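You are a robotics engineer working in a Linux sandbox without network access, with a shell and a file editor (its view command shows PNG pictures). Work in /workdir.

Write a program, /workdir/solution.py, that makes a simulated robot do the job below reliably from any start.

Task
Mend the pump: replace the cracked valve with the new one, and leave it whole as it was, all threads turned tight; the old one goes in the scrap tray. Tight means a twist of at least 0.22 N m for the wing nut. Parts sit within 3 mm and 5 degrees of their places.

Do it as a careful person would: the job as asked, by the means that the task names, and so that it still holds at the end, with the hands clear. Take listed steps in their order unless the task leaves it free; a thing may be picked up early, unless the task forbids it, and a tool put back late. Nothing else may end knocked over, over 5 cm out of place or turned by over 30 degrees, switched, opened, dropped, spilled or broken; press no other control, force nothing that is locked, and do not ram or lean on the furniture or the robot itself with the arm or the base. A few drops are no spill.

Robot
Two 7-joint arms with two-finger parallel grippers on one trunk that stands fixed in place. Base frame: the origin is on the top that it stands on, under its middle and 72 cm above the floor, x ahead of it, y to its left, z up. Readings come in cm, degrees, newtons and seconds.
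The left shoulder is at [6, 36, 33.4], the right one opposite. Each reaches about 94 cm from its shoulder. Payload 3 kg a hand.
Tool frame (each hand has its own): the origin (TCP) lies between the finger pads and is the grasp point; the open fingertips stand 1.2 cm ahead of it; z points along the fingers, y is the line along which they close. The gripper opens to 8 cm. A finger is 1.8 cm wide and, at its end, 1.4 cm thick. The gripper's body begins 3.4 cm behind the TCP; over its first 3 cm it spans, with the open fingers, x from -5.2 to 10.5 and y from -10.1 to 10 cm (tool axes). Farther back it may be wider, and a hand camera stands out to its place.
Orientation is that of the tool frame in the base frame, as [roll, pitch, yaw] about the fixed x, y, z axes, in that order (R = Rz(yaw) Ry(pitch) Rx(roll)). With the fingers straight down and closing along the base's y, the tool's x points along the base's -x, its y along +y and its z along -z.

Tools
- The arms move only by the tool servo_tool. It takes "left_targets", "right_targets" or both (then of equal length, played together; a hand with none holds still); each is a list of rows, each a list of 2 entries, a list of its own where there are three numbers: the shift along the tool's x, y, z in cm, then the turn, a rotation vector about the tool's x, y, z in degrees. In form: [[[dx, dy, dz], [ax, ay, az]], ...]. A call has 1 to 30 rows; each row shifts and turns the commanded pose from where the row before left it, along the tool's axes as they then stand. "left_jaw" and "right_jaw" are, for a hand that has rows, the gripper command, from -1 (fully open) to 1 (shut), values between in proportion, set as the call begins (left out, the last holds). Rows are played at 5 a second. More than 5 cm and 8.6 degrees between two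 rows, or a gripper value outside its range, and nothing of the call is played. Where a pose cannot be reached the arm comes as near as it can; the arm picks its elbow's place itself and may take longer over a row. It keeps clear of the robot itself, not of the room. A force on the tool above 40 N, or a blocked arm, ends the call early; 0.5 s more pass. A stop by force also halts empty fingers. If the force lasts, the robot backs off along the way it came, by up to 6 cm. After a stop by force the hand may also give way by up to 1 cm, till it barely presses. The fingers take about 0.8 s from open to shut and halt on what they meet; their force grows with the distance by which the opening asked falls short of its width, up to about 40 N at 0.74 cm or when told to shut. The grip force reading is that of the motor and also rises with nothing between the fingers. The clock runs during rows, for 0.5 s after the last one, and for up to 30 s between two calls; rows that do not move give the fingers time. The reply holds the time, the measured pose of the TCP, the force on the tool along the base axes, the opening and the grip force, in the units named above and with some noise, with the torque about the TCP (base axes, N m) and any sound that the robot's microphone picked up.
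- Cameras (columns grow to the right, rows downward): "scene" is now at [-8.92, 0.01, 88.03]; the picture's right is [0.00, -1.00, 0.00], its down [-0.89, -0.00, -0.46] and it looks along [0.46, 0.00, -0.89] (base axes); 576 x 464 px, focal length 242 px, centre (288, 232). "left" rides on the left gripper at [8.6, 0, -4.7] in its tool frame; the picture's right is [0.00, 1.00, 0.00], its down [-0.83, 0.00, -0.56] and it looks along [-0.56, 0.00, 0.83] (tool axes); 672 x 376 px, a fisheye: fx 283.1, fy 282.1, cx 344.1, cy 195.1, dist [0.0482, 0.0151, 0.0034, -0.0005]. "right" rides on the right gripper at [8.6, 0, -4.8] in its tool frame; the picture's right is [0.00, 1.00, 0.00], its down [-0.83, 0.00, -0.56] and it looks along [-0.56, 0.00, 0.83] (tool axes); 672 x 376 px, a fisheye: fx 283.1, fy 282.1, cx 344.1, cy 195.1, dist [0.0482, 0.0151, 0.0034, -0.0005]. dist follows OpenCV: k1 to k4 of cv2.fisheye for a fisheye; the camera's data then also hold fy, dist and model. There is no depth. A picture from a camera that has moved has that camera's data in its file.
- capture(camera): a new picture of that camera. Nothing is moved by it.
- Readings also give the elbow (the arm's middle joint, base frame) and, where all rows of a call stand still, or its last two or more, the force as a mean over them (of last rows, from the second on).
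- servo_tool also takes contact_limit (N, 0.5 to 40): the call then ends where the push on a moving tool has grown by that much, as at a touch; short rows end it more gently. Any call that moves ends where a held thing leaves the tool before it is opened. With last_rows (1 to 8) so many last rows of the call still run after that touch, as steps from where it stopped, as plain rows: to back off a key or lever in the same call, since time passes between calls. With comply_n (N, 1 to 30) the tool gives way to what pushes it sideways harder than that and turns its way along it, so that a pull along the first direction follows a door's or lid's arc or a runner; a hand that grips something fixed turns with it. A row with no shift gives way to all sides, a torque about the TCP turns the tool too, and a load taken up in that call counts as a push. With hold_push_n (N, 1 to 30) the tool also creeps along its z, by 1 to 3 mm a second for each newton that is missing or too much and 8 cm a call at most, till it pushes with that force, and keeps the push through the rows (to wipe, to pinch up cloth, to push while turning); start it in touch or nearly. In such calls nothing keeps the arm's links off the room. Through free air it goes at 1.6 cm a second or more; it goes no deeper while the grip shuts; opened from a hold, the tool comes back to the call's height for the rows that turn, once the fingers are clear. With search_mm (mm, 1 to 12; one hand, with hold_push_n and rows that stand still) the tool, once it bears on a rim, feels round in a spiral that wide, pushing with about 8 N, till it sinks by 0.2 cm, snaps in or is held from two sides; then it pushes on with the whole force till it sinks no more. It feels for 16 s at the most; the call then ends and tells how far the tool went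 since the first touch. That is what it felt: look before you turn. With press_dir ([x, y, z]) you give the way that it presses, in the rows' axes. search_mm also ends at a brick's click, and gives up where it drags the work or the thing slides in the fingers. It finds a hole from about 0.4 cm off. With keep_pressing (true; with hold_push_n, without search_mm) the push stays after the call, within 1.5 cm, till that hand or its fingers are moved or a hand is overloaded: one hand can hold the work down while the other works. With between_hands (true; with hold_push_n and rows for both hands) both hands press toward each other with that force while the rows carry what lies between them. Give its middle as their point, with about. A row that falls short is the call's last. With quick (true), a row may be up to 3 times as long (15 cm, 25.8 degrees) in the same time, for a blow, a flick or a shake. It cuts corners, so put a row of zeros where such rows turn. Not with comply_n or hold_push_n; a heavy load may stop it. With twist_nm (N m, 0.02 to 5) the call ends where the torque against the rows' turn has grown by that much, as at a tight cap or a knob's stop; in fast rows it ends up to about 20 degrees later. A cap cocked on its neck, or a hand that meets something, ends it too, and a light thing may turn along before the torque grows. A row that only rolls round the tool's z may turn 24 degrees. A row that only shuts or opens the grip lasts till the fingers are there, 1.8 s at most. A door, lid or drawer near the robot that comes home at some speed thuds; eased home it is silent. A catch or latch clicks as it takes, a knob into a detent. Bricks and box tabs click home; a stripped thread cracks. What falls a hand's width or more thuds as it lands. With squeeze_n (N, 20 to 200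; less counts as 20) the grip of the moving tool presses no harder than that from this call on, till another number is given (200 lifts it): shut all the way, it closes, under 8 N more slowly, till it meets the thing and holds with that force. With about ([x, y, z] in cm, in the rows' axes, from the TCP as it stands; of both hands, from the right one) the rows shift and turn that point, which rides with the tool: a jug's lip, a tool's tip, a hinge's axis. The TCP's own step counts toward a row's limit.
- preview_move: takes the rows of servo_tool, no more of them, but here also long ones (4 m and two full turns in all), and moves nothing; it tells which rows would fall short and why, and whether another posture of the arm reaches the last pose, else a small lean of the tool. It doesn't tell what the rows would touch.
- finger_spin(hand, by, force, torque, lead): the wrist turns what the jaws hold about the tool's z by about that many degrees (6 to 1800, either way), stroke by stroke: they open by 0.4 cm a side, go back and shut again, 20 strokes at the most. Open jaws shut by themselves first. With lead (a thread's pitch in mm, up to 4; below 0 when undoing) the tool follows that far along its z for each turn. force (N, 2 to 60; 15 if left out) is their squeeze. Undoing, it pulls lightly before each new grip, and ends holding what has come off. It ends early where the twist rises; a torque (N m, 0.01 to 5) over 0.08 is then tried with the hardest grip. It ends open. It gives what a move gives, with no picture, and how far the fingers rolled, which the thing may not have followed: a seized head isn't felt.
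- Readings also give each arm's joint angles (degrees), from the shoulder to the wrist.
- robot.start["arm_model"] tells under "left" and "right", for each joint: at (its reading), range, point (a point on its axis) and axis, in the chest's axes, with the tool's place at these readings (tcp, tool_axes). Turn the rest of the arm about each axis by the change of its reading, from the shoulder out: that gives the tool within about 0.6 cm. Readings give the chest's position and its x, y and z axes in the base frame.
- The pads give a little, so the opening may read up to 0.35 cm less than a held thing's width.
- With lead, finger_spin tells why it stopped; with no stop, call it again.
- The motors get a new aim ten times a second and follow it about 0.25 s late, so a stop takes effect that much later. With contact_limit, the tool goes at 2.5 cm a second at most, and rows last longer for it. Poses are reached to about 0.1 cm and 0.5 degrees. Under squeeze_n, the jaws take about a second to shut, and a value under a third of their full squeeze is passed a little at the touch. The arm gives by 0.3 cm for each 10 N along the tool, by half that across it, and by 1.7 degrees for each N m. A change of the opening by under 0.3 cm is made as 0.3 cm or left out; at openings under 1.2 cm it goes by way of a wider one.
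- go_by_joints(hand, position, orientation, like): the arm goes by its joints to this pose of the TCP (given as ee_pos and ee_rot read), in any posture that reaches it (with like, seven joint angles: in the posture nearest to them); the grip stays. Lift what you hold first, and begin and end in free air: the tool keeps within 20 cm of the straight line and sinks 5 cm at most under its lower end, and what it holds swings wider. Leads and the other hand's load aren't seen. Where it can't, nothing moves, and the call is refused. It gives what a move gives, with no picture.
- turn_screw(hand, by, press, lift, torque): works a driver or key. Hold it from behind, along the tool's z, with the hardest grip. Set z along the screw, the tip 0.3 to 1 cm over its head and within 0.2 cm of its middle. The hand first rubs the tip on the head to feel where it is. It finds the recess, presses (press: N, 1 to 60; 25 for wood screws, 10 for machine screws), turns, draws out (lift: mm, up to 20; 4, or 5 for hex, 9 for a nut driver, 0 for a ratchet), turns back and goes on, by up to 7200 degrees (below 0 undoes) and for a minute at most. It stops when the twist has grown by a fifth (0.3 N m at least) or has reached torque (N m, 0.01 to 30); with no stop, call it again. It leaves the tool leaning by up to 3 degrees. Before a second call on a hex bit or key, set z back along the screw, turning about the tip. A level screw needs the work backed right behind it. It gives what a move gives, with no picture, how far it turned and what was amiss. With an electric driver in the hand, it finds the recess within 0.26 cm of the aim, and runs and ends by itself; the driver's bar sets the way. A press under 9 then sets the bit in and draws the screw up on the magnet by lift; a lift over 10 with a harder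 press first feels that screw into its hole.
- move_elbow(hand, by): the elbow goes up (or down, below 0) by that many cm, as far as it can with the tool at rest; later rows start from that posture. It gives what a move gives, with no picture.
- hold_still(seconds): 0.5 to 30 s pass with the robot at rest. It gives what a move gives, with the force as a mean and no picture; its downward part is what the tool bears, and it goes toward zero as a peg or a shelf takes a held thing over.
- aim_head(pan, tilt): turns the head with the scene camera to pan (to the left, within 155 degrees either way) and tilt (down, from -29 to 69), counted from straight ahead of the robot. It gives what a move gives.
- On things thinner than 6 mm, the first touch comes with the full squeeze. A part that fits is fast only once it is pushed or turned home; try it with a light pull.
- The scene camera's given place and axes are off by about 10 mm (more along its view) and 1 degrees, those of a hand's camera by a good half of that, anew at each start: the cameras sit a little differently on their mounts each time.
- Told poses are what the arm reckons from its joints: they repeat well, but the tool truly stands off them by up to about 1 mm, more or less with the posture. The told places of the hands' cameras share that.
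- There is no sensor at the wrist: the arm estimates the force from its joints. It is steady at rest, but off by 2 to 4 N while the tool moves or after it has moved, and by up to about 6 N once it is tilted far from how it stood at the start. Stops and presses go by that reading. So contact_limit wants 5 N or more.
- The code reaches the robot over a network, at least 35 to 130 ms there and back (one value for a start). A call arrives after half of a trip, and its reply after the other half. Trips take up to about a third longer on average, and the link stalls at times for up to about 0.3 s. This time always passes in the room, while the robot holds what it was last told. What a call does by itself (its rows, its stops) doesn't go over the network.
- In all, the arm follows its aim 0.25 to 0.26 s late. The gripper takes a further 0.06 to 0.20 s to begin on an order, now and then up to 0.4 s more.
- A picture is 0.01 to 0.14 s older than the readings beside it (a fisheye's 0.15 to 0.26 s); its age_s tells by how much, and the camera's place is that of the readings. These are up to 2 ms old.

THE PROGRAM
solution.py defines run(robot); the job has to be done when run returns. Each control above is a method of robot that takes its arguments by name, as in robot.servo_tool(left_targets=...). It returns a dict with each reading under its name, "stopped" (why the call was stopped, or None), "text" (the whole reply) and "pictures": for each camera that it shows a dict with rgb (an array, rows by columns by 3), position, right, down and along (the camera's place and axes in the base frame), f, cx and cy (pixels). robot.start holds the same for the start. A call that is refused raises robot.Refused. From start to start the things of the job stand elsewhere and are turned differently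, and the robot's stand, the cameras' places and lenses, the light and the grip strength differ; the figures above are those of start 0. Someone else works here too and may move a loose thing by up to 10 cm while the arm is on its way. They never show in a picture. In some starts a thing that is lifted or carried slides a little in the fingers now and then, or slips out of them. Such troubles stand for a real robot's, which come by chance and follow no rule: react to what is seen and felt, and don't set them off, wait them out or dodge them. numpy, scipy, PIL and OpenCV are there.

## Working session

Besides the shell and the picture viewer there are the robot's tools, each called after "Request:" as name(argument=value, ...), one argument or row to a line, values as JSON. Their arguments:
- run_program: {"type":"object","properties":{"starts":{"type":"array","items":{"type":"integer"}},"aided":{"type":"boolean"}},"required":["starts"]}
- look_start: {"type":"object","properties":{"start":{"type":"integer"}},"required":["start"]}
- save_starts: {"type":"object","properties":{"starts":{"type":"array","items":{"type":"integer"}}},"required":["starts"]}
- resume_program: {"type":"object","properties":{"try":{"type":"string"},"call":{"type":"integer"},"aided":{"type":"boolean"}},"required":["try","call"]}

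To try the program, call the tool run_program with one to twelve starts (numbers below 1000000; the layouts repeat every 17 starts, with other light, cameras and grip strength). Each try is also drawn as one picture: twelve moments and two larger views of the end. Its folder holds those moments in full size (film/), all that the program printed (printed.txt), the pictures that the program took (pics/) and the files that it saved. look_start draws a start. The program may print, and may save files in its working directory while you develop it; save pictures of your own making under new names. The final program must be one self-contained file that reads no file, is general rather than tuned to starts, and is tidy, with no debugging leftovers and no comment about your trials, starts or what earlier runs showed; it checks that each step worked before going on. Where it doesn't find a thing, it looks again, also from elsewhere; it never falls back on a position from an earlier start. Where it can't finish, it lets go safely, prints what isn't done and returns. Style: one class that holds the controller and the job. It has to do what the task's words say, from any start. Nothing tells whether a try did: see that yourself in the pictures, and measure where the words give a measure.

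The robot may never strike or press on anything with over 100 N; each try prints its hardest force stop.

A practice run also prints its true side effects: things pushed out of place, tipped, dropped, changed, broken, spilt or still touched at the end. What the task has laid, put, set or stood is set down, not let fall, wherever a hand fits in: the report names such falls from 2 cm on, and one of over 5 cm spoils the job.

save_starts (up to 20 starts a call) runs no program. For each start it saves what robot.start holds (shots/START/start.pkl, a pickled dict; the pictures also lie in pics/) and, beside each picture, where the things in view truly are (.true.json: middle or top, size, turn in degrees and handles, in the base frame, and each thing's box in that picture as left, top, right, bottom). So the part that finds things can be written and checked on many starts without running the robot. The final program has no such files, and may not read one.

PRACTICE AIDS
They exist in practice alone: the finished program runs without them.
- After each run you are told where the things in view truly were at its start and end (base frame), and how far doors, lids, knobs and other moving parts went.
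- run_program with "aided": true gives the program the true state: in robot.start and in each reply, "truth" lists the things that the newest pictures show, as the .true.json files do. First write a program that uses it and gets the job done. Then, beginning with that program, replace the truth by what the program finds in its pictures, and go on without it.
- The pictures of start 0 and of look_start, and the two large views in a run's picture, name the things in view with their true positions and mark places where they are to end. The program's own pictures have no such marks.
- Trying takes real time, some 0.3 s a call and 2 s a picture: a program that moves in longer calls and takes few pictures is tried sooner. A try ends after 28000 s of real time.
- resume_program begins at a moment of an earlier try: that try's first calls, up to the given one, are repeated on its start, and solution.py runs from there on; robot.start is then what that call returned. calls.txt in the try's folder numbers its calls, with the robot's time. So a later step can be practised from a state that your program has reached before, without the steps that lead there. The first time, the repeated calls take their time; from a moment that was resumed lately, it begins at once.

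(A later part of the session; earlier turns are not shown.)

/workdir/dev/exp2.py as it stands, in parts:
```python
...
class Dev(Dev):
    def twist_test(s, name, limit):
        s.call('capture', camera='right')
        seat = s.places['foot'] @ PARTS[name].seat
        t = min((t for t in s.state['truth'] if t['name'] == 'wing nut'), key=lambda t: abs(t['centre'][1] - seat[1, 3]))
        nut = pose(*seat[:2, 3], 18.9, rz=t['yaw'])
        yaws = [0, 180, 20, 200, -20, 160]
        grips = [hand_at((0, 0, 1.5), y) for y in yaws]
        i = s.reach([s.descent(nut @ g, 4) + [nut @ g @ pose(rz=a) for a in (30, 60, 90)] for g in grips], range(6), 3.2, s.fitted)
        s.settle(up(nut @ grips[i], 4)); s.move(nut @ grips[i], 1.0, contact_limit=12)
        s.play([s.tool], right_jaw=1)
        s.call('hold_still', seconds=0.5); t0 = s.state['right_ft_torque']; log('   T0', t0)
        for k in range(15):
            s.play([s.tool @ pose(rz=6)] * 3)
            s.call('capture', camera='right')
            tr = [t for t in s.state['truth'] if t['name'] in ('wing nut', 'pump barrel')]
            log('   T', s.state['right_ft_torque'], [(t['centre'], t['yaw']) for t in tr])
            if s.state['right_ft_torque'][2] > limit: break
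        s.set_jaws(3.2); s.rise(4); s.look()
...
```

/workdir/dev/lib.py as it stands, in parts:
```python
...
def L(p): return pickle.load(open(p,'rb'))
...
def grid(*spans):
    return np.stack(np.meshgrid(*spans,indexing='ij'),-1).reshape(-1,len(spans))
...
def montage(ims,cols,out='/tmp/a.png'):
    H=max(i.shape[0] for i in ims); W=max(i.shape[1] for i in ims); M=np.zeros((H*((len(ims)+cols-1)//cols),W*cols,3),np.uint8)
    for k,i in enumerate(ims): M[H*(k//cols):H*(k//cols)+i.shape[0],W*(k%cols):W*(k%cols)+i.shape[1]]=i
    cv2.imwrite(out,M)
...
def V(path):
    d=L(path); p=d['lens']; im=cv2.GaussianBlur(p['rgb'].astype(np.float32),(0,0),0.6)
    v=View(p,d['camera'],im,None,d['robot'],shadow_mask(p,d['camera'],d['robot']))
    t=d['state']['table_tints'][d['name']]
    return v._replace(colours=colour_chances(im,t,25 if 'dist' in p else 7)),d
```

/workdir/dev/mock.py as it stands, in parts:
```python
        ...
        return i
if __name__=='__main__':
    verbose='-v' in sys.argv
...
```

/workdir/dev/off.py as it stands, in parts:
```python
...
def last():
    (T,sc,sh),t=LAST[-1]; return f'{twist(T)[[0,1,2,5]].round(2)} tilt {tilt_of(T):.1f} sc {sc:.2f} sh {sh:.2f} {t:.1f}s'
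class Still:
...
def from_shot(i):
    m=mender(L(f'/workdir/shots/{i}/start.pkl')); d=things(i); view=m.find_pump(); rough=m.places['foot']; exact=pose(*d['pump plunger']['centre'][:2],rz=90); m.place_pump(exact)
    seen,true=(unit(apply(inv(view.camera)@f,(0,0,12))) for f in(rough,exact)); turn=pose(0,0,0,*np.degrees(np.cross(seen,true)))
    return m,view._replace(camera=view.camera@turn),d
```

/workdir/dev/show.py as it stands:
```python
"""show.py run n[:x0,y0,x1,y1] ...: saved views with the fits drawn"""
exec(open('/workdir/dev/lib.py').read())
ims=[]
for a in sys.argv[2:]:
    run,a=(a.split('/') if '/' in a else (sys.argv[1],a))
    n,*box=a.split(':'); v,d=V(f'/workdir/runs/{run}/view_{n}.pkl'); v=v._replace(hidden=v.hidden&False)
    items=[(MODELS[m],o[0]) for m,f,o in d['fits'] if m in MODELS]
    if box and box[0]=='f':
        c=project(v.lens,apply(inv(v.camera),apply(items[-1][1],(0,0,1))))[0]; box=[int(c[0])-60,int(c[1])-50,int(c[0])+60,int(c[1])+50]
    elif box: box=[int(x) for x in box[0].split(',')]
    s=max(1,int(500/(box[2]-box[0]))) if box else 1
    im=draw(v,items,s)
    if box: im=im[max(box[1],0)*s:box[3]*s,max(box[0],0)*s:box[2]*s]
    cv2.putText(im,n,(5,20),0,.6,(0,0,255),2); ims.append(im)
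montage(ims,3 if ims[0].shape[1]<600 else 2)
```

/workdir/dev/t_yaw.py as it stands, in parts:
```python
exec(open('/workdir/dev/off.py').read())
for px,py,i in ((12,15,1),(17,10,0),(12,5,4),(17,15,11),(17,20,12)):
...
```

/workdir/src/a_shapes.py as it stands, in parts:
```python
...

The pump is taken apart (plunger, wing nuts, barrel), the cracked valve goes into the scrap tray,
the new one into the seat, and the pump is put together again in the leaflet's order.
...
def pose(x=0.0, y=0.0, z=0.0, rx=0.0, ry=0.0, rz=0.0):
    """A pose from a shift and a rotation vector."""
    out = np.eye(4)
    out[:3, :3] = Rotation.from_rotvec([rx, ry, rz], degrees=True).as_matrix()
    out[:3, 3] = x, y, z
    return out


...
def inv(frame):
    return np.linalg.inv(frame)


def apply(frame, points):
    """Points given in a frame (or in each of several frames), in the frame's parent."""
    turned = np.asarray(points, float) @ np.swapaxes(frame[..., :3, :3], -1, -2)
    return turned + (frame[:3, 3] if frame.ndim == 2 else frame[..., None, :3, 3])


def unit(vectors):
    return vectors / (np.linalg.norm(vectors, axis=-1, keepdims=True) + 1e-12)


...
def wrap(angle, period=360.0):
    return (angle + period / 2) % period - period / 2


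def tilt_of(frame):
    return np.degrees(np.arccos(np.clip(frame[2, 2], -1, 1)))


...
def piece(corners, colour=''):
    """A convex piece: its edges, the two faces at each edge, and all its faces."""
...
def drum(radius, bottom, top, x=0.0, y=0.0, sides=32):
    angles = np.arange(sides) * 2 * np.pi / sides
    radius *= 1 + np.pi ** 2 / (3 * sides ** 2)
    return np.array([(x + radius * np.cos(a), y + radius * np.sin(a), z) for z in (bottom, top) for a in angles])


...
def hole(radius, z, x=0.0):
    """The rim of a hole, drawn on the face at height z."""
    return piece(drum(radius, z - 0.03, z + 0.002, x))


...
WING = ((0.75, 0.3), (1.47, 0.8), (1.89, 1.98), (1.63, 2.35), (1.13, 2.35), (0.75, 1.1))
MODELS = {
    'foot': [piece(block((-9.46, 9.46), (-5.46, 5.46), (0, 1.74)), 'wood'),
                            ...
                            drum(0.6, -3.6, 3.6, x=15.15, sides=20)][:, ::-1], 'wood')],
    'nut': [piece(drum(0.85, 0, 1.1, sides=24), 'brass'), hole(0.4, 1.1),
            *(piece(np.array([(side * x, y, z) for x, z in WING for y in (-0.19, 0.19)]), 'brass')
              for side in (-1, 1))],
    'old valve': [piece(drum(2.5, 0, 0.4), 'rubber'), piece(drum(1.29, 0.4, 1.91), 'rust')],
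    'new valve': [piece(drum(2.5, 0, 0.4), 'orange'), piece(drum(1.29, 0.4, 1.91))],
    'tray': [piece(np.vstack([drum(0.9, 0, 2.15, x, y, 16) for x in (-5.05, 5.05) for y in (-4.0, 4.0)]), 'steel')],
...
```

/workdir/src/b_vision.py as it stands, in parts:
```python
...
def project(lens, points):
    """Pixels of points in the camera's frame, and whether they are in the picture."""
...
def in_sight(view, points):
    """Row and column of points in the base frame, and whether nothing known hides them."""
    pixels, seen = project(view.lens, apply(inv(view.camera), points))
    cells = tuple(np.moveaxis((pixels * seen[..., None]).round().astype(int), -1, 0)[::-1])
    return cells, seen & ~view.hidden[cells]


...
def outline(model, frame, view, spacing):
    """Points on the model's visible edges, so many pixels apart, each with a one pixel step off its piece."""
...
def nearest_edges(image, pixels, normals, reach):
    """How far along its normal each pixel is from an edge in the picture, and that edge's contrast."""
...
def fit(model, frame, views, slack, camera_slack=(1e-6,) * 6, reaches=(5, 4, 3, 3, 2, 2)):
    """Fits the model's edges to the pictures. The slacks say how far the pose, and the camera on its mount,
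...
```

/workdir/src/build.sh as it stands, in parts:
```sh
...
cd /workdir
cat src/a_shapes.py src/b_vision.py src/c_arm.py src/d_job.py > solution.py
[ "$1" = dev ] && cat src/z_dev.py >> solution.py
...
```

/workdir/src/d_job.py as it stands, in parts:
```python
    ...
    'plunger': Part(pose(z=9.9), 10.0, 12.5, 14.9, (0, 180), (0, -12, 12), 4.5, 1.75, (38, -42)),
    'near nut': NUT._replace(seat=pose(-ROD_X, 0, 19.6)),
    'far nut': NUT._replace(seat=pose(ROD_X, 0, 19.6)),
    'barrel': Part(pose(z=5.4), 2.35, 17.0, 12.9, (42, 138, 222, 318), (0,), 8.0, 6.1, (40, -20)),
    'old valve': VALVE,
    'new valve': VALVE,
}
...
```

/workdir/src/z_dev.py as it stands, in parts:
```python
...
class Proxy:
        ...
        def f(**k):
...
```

View /tmp/a.png

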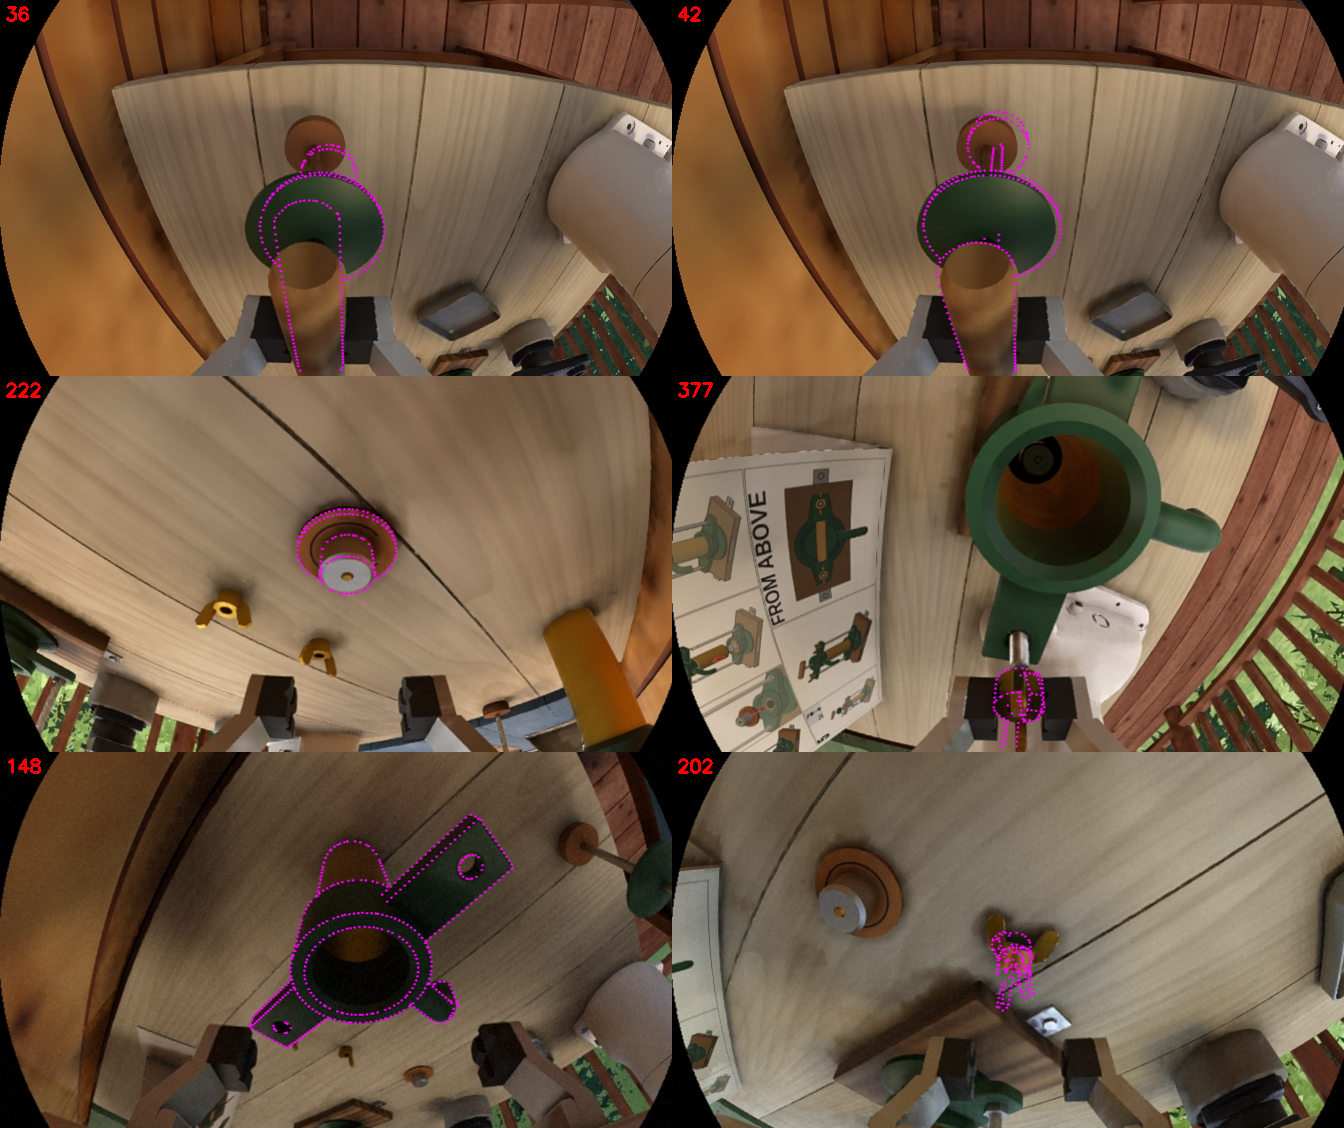

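```bash
cd /workdir; sed -n 266,274p src/d_job.py; cat > dev/t_load0.py <<'E'
exec(open('/workdir/dev/off.py').read())
CEN={'plunger':(0,0,8.03),'barrel':(0,3.05,7.25),'near nut':(0,0,1.175),'far nut':(0,0,1.175),'old valve':(0,0,1.05),'new valve':(0,0,1.05)}
TN={'plunger':'pump plunger','barrel':'pump barrel','near nut':'wing nut','far nut':'wing nut','old valve':'cracked valve','new valve':'new valve'}
def cases():
    for p in sorted(glob.glob('/workdir/runs/01[45]_*/view_*.pkl'),key=lambda p:(p.split('/')[3],int(p.split('_')[-1][:-4]))):
        d=L(p); h=d['state']['held']
        if h and d['name']=='right' and any(f[0]!='tray' for f in d['fits']): yield p,d,h
def truth(d,h,T):
    c=apply(T,CEN[h]); t=min((t for t in d['truth'] if t['name']==TN[h]),key=lambda t:np.linalg.norm(t['centre']-c)); return t,d['tool'][:3,:3].T@(c-t['centre'])
if __name__=='__main__':
  for p,d,h in cases():
    e=d['tool']@inv(d['state']['grip']); f=d['fits'][0][2]; t,a=truth(d,h,e); _,b=truth(d,h,f[0])
    print(p[18:-4].replace('_start','_').replace('view_',''),h[:8].ljust(8),'exp-true',a.round(1),'fit-true',b.round(1),f'tilt true {t["tilt"]} exp {tilt_of(e):.0f} fit {tilt_of(f[0]):.0f} sc {f[1]:.2f} sh {f[2]:.2f}')
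E
python dev/t_load0.py | sed 's/  */ /g'
```

```text
    def sight_pump(self, view):
        """Corrects the pump's place for the posture that the arm has now."""
        foot = self.places['foot']
        frame, _, share = fit(self.pump_model(), foot, [self.screened(view, self.fitted, foot)],
                              (0.05, 0.05, 0.001, 0.01, 0.01, 0.1), reaches=(4, 3, 2, 2))
        if share > LEAST_SHARE:
            self.place_pump(frame)

start0/50 plunger exp-true [0. 0. 0.] fit-true [-0. 0.1 0. ] tilt true 0 exp 0 fit 0 sc 0.30 sh 0.79
start0/93 near nut exp-true [-0. 0. 0.] fit-true [-0.1 0.1 0.1] tilt true 0 exp 0 fit 2 sc 0.21 sh 0.72
start11/38 plunger exp-true [-0. -0.1 -0. ] fit-true [-0.1 -0. 0.1] tilt true 0 exp 0 fit 0 sc 0.40 sh 0.78
start11/81 near nut exp-true [-0. -0.1 0.1] fit-true [-0.2 -0. 0.1] tilt true 0 exp 0 fit 0 sc 0.31 sh 0.91
start11/122 far nut exp-true [-0.2 0.1 0. ] fit-true [-0.2 0.1 0.1] tilt true 0 exp 0 fit 1 sc 0.34 sh 0.90
start11/143 barrel exp-true [-0. -0.1 -0. ] fit-true [-0.1 -0. 0. ] tilt true 0 exp 0 fit 0 sc 0.27 sh 0.82
start11/170 old valv exp-true [-0. -0. 0.] fit-true [-0. 0.1 0. ] tilt true 40 exp 40 fit 40 sc 0.29 sh 0.55
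start11/189 new valv exp-true [-0. -0. -0.1] fit-true [-0.1 -0. -0.1] tilt true 0 exp 0 fit 3 sc 0.49 sh 0.83
start11/193 new valv exp-true [-0.1 -0. -0. ] fit-true [-0.1 -0. -0. ] tilt true 3 exp 0 fit 1 sc 0.47 sh 0.80
start11/213 barrel exp-true [-0. 0.1 0. ] fit-true [-0.1 0.1 0.1] tilt true 0 exp 0 fit 0 sc 0.35 sh 0.88
start11/216 barrel exp-true [-0.1 -0. 0. ] fit-true [-0.1 -0. 0. ] tilt true 0 exp 0 fit 0 sc 0.39 sh 0.88
start11/240 near nut exp-true [-0. -0.1 -0. ] fit-true [-0.2 -0. 0.1] tilt true 0 exp 0 fit 2 sc 0.39 sh 0.86
start11/244 near nut exp-true [-0.3 -0. 0.2] fit-true [-0.2 -0. 0.1] tilt true 2 exp 0 fit 1 sc 0.39 sh 0.86
start11/299 far nut exp-true [-0.1 0. 0. ] fit-true [-0.1 0.1 0.1] tilt true 0 exp 0 fit 1 sc 0.29 sh 0.95
start11/302 far nut exp-true [-0. 0.1 0. ] fit-true [-0.2 0.1 0.1] tilt true 0 exp 0 fit 1 sc 0.33 sh 0.88
start11/359 plunger exp-true [-0.1 0.1 0. ] fit-true [-0.2 0.1 0.1] tilt true 0 exp 0 fit 0 sc 0.42 sh 0.81
start11/363 plunger exp-true [-0.1 0. 0. ] fit-true [-0.1 0. 0. ] tilt true 1 exp 0 fit 0 sc 0.49 sh 0.78
start12/34 plunger exp-true [-0. 0. 0.] fit-true [-0. 0.1 0. ] tilt true 0 exp 0 fit 1 sc 0.32 sh 0.81
start12/77 near nut exp-true [ 0. -0. -0.] fit-true [-0.1 -0. 0.1] tilt true 0 exp 0 fit 1 sc 0.44 sh 0.87
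start13/38 plunger exp-true [-0. 0. -0.] fit-true [-0.1 0. 0.1] tilt true 0 exp 0 fit 0 sc 0.50 sh 0.77
start13/84 near nut exp-true [-0.1 0. 0.1] fit-true [ 0.1 0. -0. ] tilt true 0 exp 0 fit 2 sc 0.20 sh 0.46
start13/125 far nut exp-true [-0. -0.1 0.1] fit-true [-0.3 -0. 0.3] tilt true 0 exp 0 fit 2 sc 0.28 sh 0.84
start15/34 plunger exp-true [ 0.1 0. -0. ] fit-true [ 0.1 0. -0. ] tilt true 0 exp 0 fit 0 sc 0.44 sh 0.80
start15/77 near nut exp-true [0. 0. 0.1] fit-true [ 0.1 0. -0. ] tilt true 0 exp 0 fit 1 sc 0.35 sh 0.76
start15/121 far nut exp-true [0.1 0.1 0.1] fit-true [-0.1 0. 0.2] tilt true 0 exp 0 fit 1 sc 0.45 sh 0.80
start15/142 barrel exp-true [0.1 0. 0. ] fit-true [ 0.1 -0. 0. ] tilt true 1 exp 0 fit 0 sc 0.27 sh 0.78
start2/38 plunger exp-true [ 0. -0.1 0. ] fit-true [-0.1 -0. 0.1] tilt true 0 exp 0 fit 0 sc 0.31 sh 0.82
start3/36 plunger exp-true [ 0.1 -0. 0. ] fit-true [-0. -0. 0.] tilt true 0 exp 0 fit 0 sc 0.43 sh 0.78
start3/101 near nut exp-true [-0. 0. 0.] fit-true [-0.1 0. 0.1] tilt true 0 exp 0 fit 2 sc 0.44 sh 0.90
start3/142 far nut exp-true [0. 0. 0.] fit-true [ 0.2 0. -0. ] tilt true 0 exp 0 fit 1 sc 0.37 sh 0.82
start3/163 barrel exp-true [0.1 0. 0. ] fit-true [0. 0.1 0.1] tilt true 1 exp 0 fit 1 sc 0.24 sh 0.84
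start3/192 old valv exp-true [-0.1 -0.1 -0. ] fit-true [ 0. 0. -0.1] tilt true 40 exp 40 fit 40 sc 0.27 sh 0.59
start3/216 new valv exp-true [-0.1 0. 0. ] fit-true [-0.4 0. -0. ] tilt true 0 exp 0 fit 1 sc 0.21 sh 0.63
start3/240 new valv exp-true [-0. -0.1 -0. ] fit-true [-0.2 -0.1 0.1] tilt true 0 exp 0 fit 1 sc 0.39 sh 0.56
start3/244 new valv exp-true [-0.2 0. 0.2] fit-true [-0.2 0. 0.2] tilt true 1 exp 0 fit 2 sc 0.32 sh 0.57
start3/270 barrel exp-true [ 0.1 -0. 0. ] fit-true [-0. -0. 0.] tilt true 0 exp 0 fit 0 sc 0.34 sh 0.78
start3/274 barrel exp-true [ 0. -0.1 -0. ] fit-true [ 0. -0.1 0. ] tilt true 0 exp 0 fit 0 sc 0.44 sh 0.80
start3/300 near nut exp-true [-0. -0.1 0.1] fit-true [-0. -0. 0.1] tilt true 1 exp 0 fit 1 sc 0.28 sh 0.79
start3/304 near nut exp-true [-0.1 -0. 0.1] fit-true [-0.2 -0. 0.1] tilt true 0 exp 0 fit 1 sc 0.39 sh 0.88
start3/359 far nut exp-true [0. 0. 0.] fit-true [-0.1 0.1 0.1] tilt true 0 exp 0 fit 1 sc 0.44 sh 0.91
start3/363 far nut exp-true [-0.1 0. 0.2] fit-true [-0.2 0. 0.2] tilt true 1 exp 0 fit 1 sc 0.52 sh 0.87
start3/371 far nut exp-true [-0.2 0. 0.2] fit-true [-0.3 -0. 0.2] tilt true 2 exp 0 fit 4 sc 0.50 sh 0.79
start3/377 far nut exp-true [-0.4 0. 0.3] fit-true [-0.1 0. 0.1] tilt true 5 exp 0 fit 3 sc 0.28 sh 0.40
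start3/383 far nut exp-true [-0.4 0. 0.3] fit-true [-0.4 0. 0.4] tilt true 5 exp 0 fit 9 sc 0.33 sh 0.39
start3/389 far nut exp-true [-0.4 0. 0.3] fit-true [-0.4 0. 0.3] tilt true 5 exp 0 fit 8 sc 0.33 sh 0.43
start3/395 far nut exp-true [-0.4 0. 0.3] fit-true [-0.2 0. 0.2] tilt true 5 exp 0 fit 8 sc 0.33 sh 0.44
start3/401 far nut exp-true [-0.4 0. 0.3] fit-true [-0.2 0. 0.2] tilt true 5 exp 0 fit 8 sc 0.32 sh 0.41
start4/39 plunger exp-true [-0.1 0. -0. ] fit-true [-0.1 -0. 0. ] tilt true 0 exp 0 fit 0 sc 0.42 sh 0.81
start7/36 plunger exp-true [-0.1 0.4 -0.2] fit-true [-1.5 0.4 1.1] tilt true 4 exp 0 fit 12 sc 0.14 sh 0.28
start7/42 plunger exp-true [-0.1 0.4 -0.2] fit-true [-0.1 0.3 0.2] tilt true 4 exp 0 fit 0 sc 0.13 sh 0.31
start7/48 plunger exp-true [-0.1 0.4 -0.2] fit-true [-0.2 0.3 0.3] tilt true 3 exp 0 fit 1 sc 0.14 sh 0.33
start7/54 plunger exp-true [-0.1 0.4 -0.1] fit-true [-0.2 0.4 0.2] tilt true 4 exp 0 fit 1 sc 0.13 sh 0.29
start7/60 plunger exp-true [-0.1 0.4 -0.2] fit-true [-0.2 0.4 0.2] tilt true 4 exp 0 fit 0 sc 0.13 sh 0.30
start8/39 plunger exp-true [-0. -0. 0.1] fit-true [-0.1 0. 0.1] tilt true 0 exp 0 fit 0 sc 0.34 sh 0.81
start11/240 near nut exp-true [-0.1 -0.1 0. ] fit-true [-0. -0. 0.] tilt true 0 exp 0 fit 3 sc 0.11 sh 0.71
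start11/244 near nut exp-true [ 0.1 -0. -0.1] fit-true [-0.1 -0. 0.1] tilt true 3 exp 0 fit 1 sc 0.39 sh 0.87
start11/279 far nut exp-true [-0.1 0. 0. ] fit-true [-0.1 0.1 0.1] tilt true 0 exp 0 fit 2 sc 0.26 sh 0.92
start11/283 far nut exp-true [-0.1 0.1 0.1] fit-true [-0.1 0.1 0. ] tilt true 2 exp 0 fit 3 sc 0.31 sh 0.82
start11/290 far nut exp-true [-0.1 0.1 0.1] fit-true [-0.3 0.1 0.2] tilt true 1 exp 0 fit 4 sc 0.42 sh 0.84
start11/297 far nut exp-true [-0.4 0.1 0.3] fit-true [-0.3 0.1 0.2] tilt true 1 exp 0 fit 3 sc 0.38 sh 0.81
```

```bash
cd /workdir; python dev/show.py x 014_start3/222:f 014_start11/189:f 014_start3/240:f 014_start11/170:f 014_start11/199:f 014_start11/231:f
```

```text
(no output)
```

View /tmp/a.png

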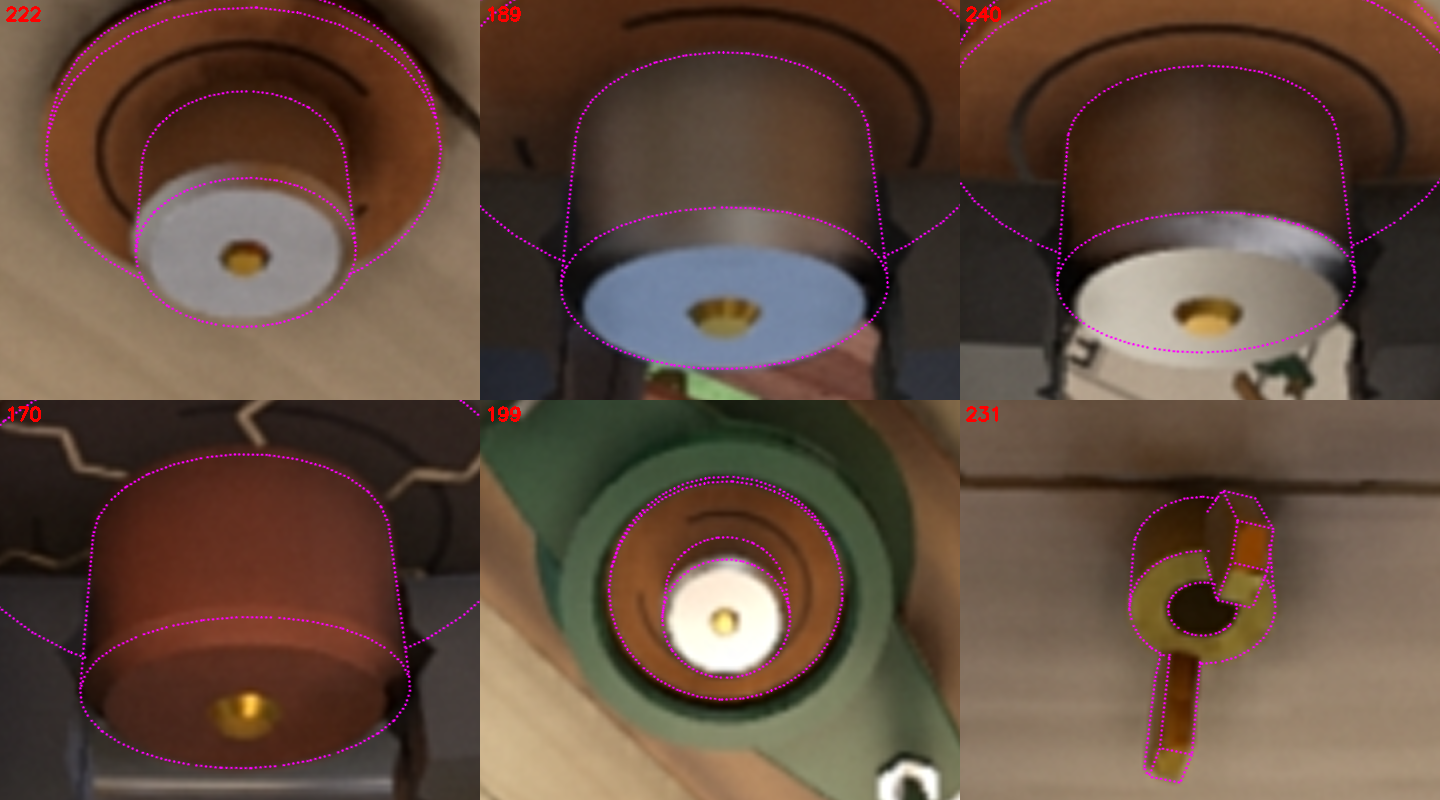

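```bash
cd /workdir; cat > dev/t_dims.py <<'E'
exec(open('/workdir/dev/t_load0.py').read().split("if __name__")[0])
from scipy.optimize import minimize
def score(model,T,v):
    ln=outline(model,T,v,3.0); seen=in_sight(v,apply(T,ln.points))[1]; C=inv(v.camera)@T
    loc=apply(C,ln.points[seen]); px=project(v.lens,loc)[0]; al=unit(np.cross(loc,ln.outward[seen]@C[:3,:3].T))
    n=unit(project(v.lens,loc+0.01*al)[0]-px)[:,::-1]*(1,-1); o,c=nearest_edges(v.image,px,n,3)
    return (((c-0.03)/0.15).clip(0,1)/(1+(o/0.7)**2)).mean()
def gather(kind):
    out=[];seen=set()
    for p in sorted(glob.glob('/workdir/runs/01[45]_*/view_*.pkl'),key=lambda p:(p.split('/')[3],int(p.split('_')[-1][:-4]))):
        d=L(p); h=d['state']['held']
        if d['name']!='right' or not d['fits']: continue
        m,f,(T,sc,sh)=d['fits'][0]
        if kind not in m: continue
        if h and kind in h:
            T=d['tool']@inv(d['state']['grip']); key=(p.split('/')[3],h,d['n']>215 and 'nut' in h)
            if key in seen: continue
            seen.add(key); slack=(0.02,0.05,0.1,.3,.3,2)
        elif abs(T[2,3])<0.01 and sh>0.6 and np.linalg.norm(T[:3,3]-d['tool'][:3,3])<14: slack=(.3,.3,.01,.1,.1,3)
        else: continue
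        out.append((V(p)[0],T,slack))
    return out[:26]
def nut(p):
    r,h,b,t=p[:4]; W=np.array(WING)*(p[4],p[5])
    return [piece(drum(r,0,h,sides=24),'brass'),hole(b,h),*(piece(np.array([(s*x,y,z) for x,z in W for y in(-t,t)]),'brass') for s in(-1,1))]
def valve(p):
    R,h,r,z1,r2,z2=p
    return [piece(drum(R,0,h),'orange'),piece(np.r_[drum(r,h,z1),drum(r2,z1,z2)]),hole(r2,z2)]
for kind,make,p0 in (('nut',nut,[.83,1.1,.4,.19,1,1]),('valve',valve,[2.5,.4,1.3,1.8,1.1,2.0])):
    G=gather(kind); p=np.array(p0,float); print(kind,len(G))
    for it in range(4):
        Ts=[fit(make(p),T,[v],s)[0] for v,T,s in G]
        def cost(q): m=make(q); return -np.mean([score(m,T,v) for (v,_,_),T in zip(G,Ts)])
        p=minimize(cost,p,method='Nelder-Mead',options=dict(maxfev=110,initial_simplex=np.r_[[p],p+0.03*np.eye(6)])).x; print(p.round(3).tolist(),round(cost(p),3),flush=True)
E
time python dev/t_dims.py
```

```text
nut 26
[0.843, 1.106, 0.421, 0.183, 0.992, 0.997] -0.664
[0.845, 1.107, 0.422, 0.184, 0.991, 0.996] -0.668
[0.845, 1.107, 0.422, 0.184, 0.991, 0.996] -0.667
[0.845, 1.107, 0.422, 0.184, 0.991, 0.996] -0.667
valve 7
[2.501, 0.368, 1.308, 1.805, 1.084, 2.027] -0.554
[2.504, 0.341, 1.298, 1.817, 1.089, 2.037] -0.631
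[2.507, 0.343, 1.297, 1.825, 1.093, 2.038] -0.653
[2.508, 0.338, 1.3, 1.824, 1.095, 2.041] -0.659
real	0m29.021s
user	0m28.081s
sys	0m0.818s
```

```bash
cd /workdir; python - <<'E'
p='src/a_shapes.py'; s=open(p).read()
s=s.replace("""MODELS = {""","""KNOB = np.r_[drum(1.3, 0.34, 1.82), drum(1.09, 1.82, 2.04)]
MODELS = {""")
s=s.replace("""[piece(drum(2.5, 0, 0.4), 'rubber'), piece(drum(1.29, 0.4, 1.91), 'rust')]""","""[piece(drum(2.5, 0, 0.34), 'rubber'), piece(KNOB, 'rust')]""")
s=s.replace("""[piece(drum(2.5, 0, 0.4), 'orange'), piece(drum(1.29, 0.4, 1.91))]""","""[piece(drum(2.5, 0, 0.34), 'orange'), piece(KNOB), hole(1.09, 2.04)]""")
s=s.replace("drum(0.85, 0, 1.1, sides=24), 'brass'), hole(0.4, 1.1)","drum(0.845, 0, 1.1, sides=24), 'brass'), hole(0.42, 1.1)")
open(p,'w').write(s)
E
cat > dev/t_slit.py <<'E'
exec(open('/workdir/dev/off.py').read())
ims=[]
for p in sorted(glob.glob('/workdir/runs/014_*/view_*.pkl')):
    d=L(p)
    if d['name']!='right': continue
    for m,f,(T,sc,sh) in d['fits'][:1]:
        if m!='new valve': continue
        v,_=V(p); T,_,sh=fit(MODELS[m],T,[v],(.3,.3,.05,.3,.3,.01)); t=[t for t in d['truth'] if t['name']==m][0]
        T=pose(*T[:3,3],rz=t['yaw']+180); a=np.radians(np.arange(360)); r=np.arange(1.3,2.5,0.02)[:,None]
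        P=np.stack([r*np.cos(a),r*np.sin(a),0.34+0*r*a],-1); px=project(v.lens,apply(inv(v.camera)@T,P))[0].astype(np.float32)
        im=cv2.resize(cv2.remap(v.lens['rgb'][:,:,::-1],px,None,cv2.INTER_CUBIC),None,fx=2,fy=1.5); cv2.putText(im,p[-20:-4]+f' {sh:.2f}',(300,12),0,.4,(255,255,255),1); ims.append(im)
        for k in range(0,720,60): im[:6,k]=255
montage(ims[:10],1)
E
python dev/t_slit.py
```

```text
(no output)
```

View /tmp/a.png

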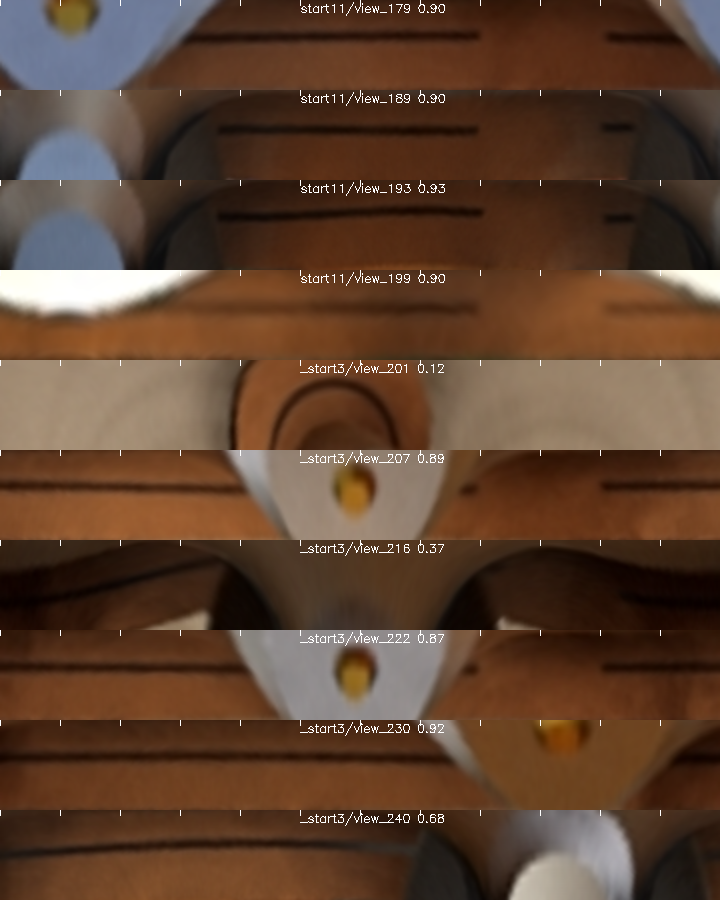

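```bash
cd /workdir; cat > dev/t_rest.py <<'E'
exec(open('/workdir/dev/lib.py').read())
from collections import Counter
rng=np.random.default_rng(0)
for name,coms in (('nut',[(0,0,.85),(0,0,1.0)]),('new valve',[(0,0,.7),(0,0,1.0)]),('plunger',[(0,0,6),(0,0,8.5)]),('barrel',[(0,.3,8.5),(0,.5,11)])):
    P=np.concatenate([p.corners for p in MODELS[name]]); P=P[ConvexHull(P).vertices]
    for c in coms:
        U=unit(rng.normal(size=(400,3))); h=lambda U:-((P-c)@U.T).min(0); H=h(U)
        for s in [0.03]*500+[0.004]*300:
            W=unit(U+s*rng.normal(size=U.shape)); G=h(W); b=G<H; U[b]=W[b]; H[b]=G[b]
        tilt=np.degrees(np.arccos(U[:,2])); spin=np.degrees(np.arctan2(U[:,0],U[:,1]))
        if name in('nut','plunger'): spin=wrap(spin,180)
        if 'valve' in name: spin*=0
        spin[(tilt<3)|(tilt>177)]=0
        print(name,c,[(k,n/4) for k,n in Counter(zip(np.round(tilt).astype(int).tolist(),(3*np.round(np.abs(spin)/3)).astype(int).tolist())).most_common(9)])
E
python dev/t_rest.py
```

```text
nut (0, 0, 0.85) [((90, 21), 37.75), ((118, 0), 17.0), ((0, 0), 15.25), ((90, 6), 9.25), ((90, 9), 7.5), ((51, 84), 5.25), ((51, 81), 3.5), ((180, 0), 3.0), ((109, 6), 1.25)]
nut (0, 0, 1.0) [((90, 21), 37.25), ((118, 0), 29.5), ((0, 0), 11.0), ((90, 6), 8.25), ((90, 9), 4.75), ((51, 81), 3.0), ((180, 0), 2.75), ((51, 84), 2.5), ((52, 90), 0.5)]
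new valve (0, 0, 0.7) [((133, 0), 52.75), ((0, 0), 34.5), ((180, 0), 10.75), ((129, 0), 2.0)]
new valve (0, 0, 1.0) [((180, 0), 70.25), ((0, 0), 29.75)]
plunger (0, 0, 6) [((85, 6), 23.0), ((85, 60), 19.0), ((85, 27), 11.5), ((85, 18), 10.5), ((85, 51), 10.0), ((85, 39), 9.0), ((84, 84), 6.0), ((0, 0), 3.75), ((84, 72), 1.25)]
plunger (0, 0, 8.5) [((85, 6), 20.0), ((85, 60), 19.75), ((85, 18), 16.25), ((85, 51), 11.5), ((85, 27), 11.0), ((85, 39), 9.75), ((84, 84), 5.25), ((0, 0), 2.25), ((84, 87), 1.75)]
barrel (0, 0.3, 8.5) [((70, 129), 35.25), ((87, 6), 17.75), ((180, 0), 15.75), ((87, 15), 10.75), ((67, 90), 9.25), ((87, 12), 7.5), ((70, 126), 1.75), ((0, 0), 1.25), ((87, 9), 0.5)]
barrel (0, 0.5, 11) [((180, 0), 31.0), ((70, 129), 27.25), ((87, 15), 23.75), ((87, 6), 8.75), ((67, 90), 7.75), ((0, 0), 1.0), ((70, 126), 0.5)]
```

```bash
cd /workdir; cp src/d_job.py dev/d_job_v1.py
python - <<'E'
exec(open('/workdir/dev/lib.py').read())
# wing angle pushed by the orbiting block, anticlockwise
angles=np.linspace(0,2*np.pi,361); rim=np.c_[np.cos(angles),np.sin(angles)]; path=np.sign(rim.round(6))*(0.9,1.4)+1.25*rim
run=np.r_[0,np.cumsum(np.linalg.norm(np.diff(path,axis=0),axis=1))]
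B=grid(np.linspace(-.9,.9,37),np.linspace(-1.4,1.4,57)); w=-999; out=[]
for t in np.arange(0,1.01,0.025):
    c=np.array([np.interp(t%1,run/run[-1],s) for s in path.T]); P=B+c; r=np.linalg.norm(P,axis=1); P=P[r<1.89]; r=r[r<1.89]
    a=t*360+wrap(np.degrees(np.arctan2(P[:,1],P[:,0]))-t*360)+np.degrees(np.arcsin(.19/r)); w=max(w,a.max()); out.append(round(w-t*360))
print(out)
E
cat dev/mock.py
```

```text
[54, 45, 36, 27, 19, 17, 18, 21, 29, 38, 43, 44, 36, 29, 28, 29, 33, 41, 50, 54, 54, 45, 36, 27, 19, 17, 18, 21, 29, 38, 43, 44, 36, 29, 28, 29, 33, 41, 50, 54, 54]
"""kinematic mock: checks planning only"""
import sys,json,pickle,time,traceback
exec(''.join(open(f'/workdir/src/{n}.py').read() for n in ('a_shapes','b_vision','c_arm','d_job')))
np.set_printoptions(precision=1,suppress=True,linewidth=200)
def things(i):
    d={}
    for t in json.load(open(f'/workdir/shots/{i}/pics/000_scene.true.json'))['things']: d.setdefault(t['name'],t)
    return d
class Robot:
    class Refused(Exception): pass
    def __init__(s,i):
        s.start=pickle.load(open(f'/workdir/shots/{i}/start.pkl','rb')); s.q=np.array(s.start['right_joint angles']); s.ql=s.start['left_joint angles']; s.w=8; s.t=0; s.lim=np.array(s.start['arm_model']['right']['range']); s.next_w=0
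    def out(s,stopped=None):
        T=link_frames(s.q)[8]
        return {'right_ee_pos':T[:3,3],'right_ee_rot':Rotation.from_matrix(T[:3,:3]).as_euler('xyz',degrees=True),'right_joint angles':s.q,'left_joint angles':s.ql,'right_grip_width':s.w,'stopped':stopped,'text':'','right_contact_force':[0,0,0],'right_ft_torque':[0,0,0]}
    def servo_tool(s,right_targets,right_jaw=None,**k):
        T=link_frames(s.q)[8]; assert len(right_targets)<=30
        for a,b in right_targets:
            assert np.linalg.norm(a)<=5 and np.linalg.norm(b)<=8.6,(a,b)
            T=T@pose(*a,*b); s.q=follow(s.q[None],T[None],s.lim,4)[0][0]; s.t+=.2
        s.t+=.6
        if right_jaw is not None: s.w=max(4*(1-right_jaw),s.next_w if right_jaw==1 else 0)
        return s.out()
    def preview_move(s,**k): return {'text':'ok'}
    def hold_still(s,**k): s.t+=.5; return s.out()
    def move_elbow(s,hand,by):
        T=link_frames(s.q)[8]; q0=s.q
        s.q=level(s.q,s.lim); s.t+=2; return s.out()
    def go_by_joints(s,hand,position,orientation,like):
        if hand=='left': s.ql=like
        else: s.q=np.array(like); s.nj=getattr(s,'nj',0)+1
        s.t+=3; return s.out()
def level(q,lim):
    T=link_frames(q)[8]
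    for k in range(40):
        c=np.array([q+d*np.array([-1,0,1,0,0,0,0]) for d in(-3,0,3)]); c,ok=follow(c,np.array([T]*3),lim,5)
        j=np.argmax(np.where(ok,link_frames(c)[:,4,2,3],-9)); q=c[j]
        if j==1: break
    return q
class M(PumpMender):
    def __init__(s,i):
        super().__init__(Robot(i)); s.d=things(i); s.i=i; s.log=[]
    def look(s,camera='right'): return None
    def survey(s):
        d=s.d; s.place_pump(pose(*d['pump plunger']['centre'][:2],0,rz=90)); s.park_left_arm()
        for yaw in (70,160,115):
            above=s.places['foot'][:3,3]
            s.reach([[hand_at(above+(0,0,34),yaw+turn)@pose(x=back)] for back in(4,8,12) for turn in(0,-15,15)],0.5*np.arange(9),8.0)
        s.places['leaflet']=pose(*d['leaflet']['centre'][:2],0,rz=d['leaflet']['yaw']+180); s.places['new valve']=pose(*d['new valve']['centre'][:2]); s.places['tray']=pose(*d['scrap']['top'][:2],0,rz=d['scrap']['yaw'])
        s.bare=lattice((10,27,0),1)+(34,-17,0)
    def sight_pump(s,v): pass
    def sight_load(s,v): pass
    def sight_fitted(s,name,v): return s.places[name]
    def sight(s,name,*a): return s.places[name]
    def take(s,name,goal):
        s.robot.next_w=PARTS[name].width; super().take(name,goal); s.robot.next_w=0
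    def tighten(s,name): s.go_to_nut(name)
    def reach(s,routes,costs,opening,touching=(),**k):
        t=time.time(); import inspect; who=inspect.stack()[1].function
        i=super().reach(routes,costs,opening,touching,**k); g=routes[i][-1]
        r=s.rehearse(s.joints[None],[routes[i]],opening,touching).min()
        s.log.append(f'   {who:10s} {str(s.held):9s} {g[:3,3]} yaw {heading(g)%360:.0f} lean {twist(inv(hand_at((0,0,0),heading(g)))@g)[3:5]} room {r:.1f} q {s.joints.round()} t {s.robot.t:.0f} cpu {time.time()-t:.1f}')
        s.q3=max(getattr(s,'q3',0),abs(s.joints[2])); s.worst=min(getattr(s,'worst',9),r)
        if '-v' in sys.argv: print(s.log.pop(),flush=True)
        return i
if __name__=='__main__':
    verbose='-v' in sys.argv
    for i in [int(a) for a in sys.argv[1:] if a!='-v']:
        m=M(i)
        try:
            for w,f in m.steps(): f()
            print(i,'ok',round(m.robot.t),'worst',round(m.worst,1),'reposes',getattr(m.robot,'nj',0),'qmax3',round(m.q3))
        except RuntimeError as e: print(i,'FAIL',e,[f.name for f in traceback.extract_tb(e.__traceback__)][2:]); m.log=m.log if verbose else m.log[-2:]; print('\n'.join(m.log)); continue
        if verbose: print('\n'.join(m.log))
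```

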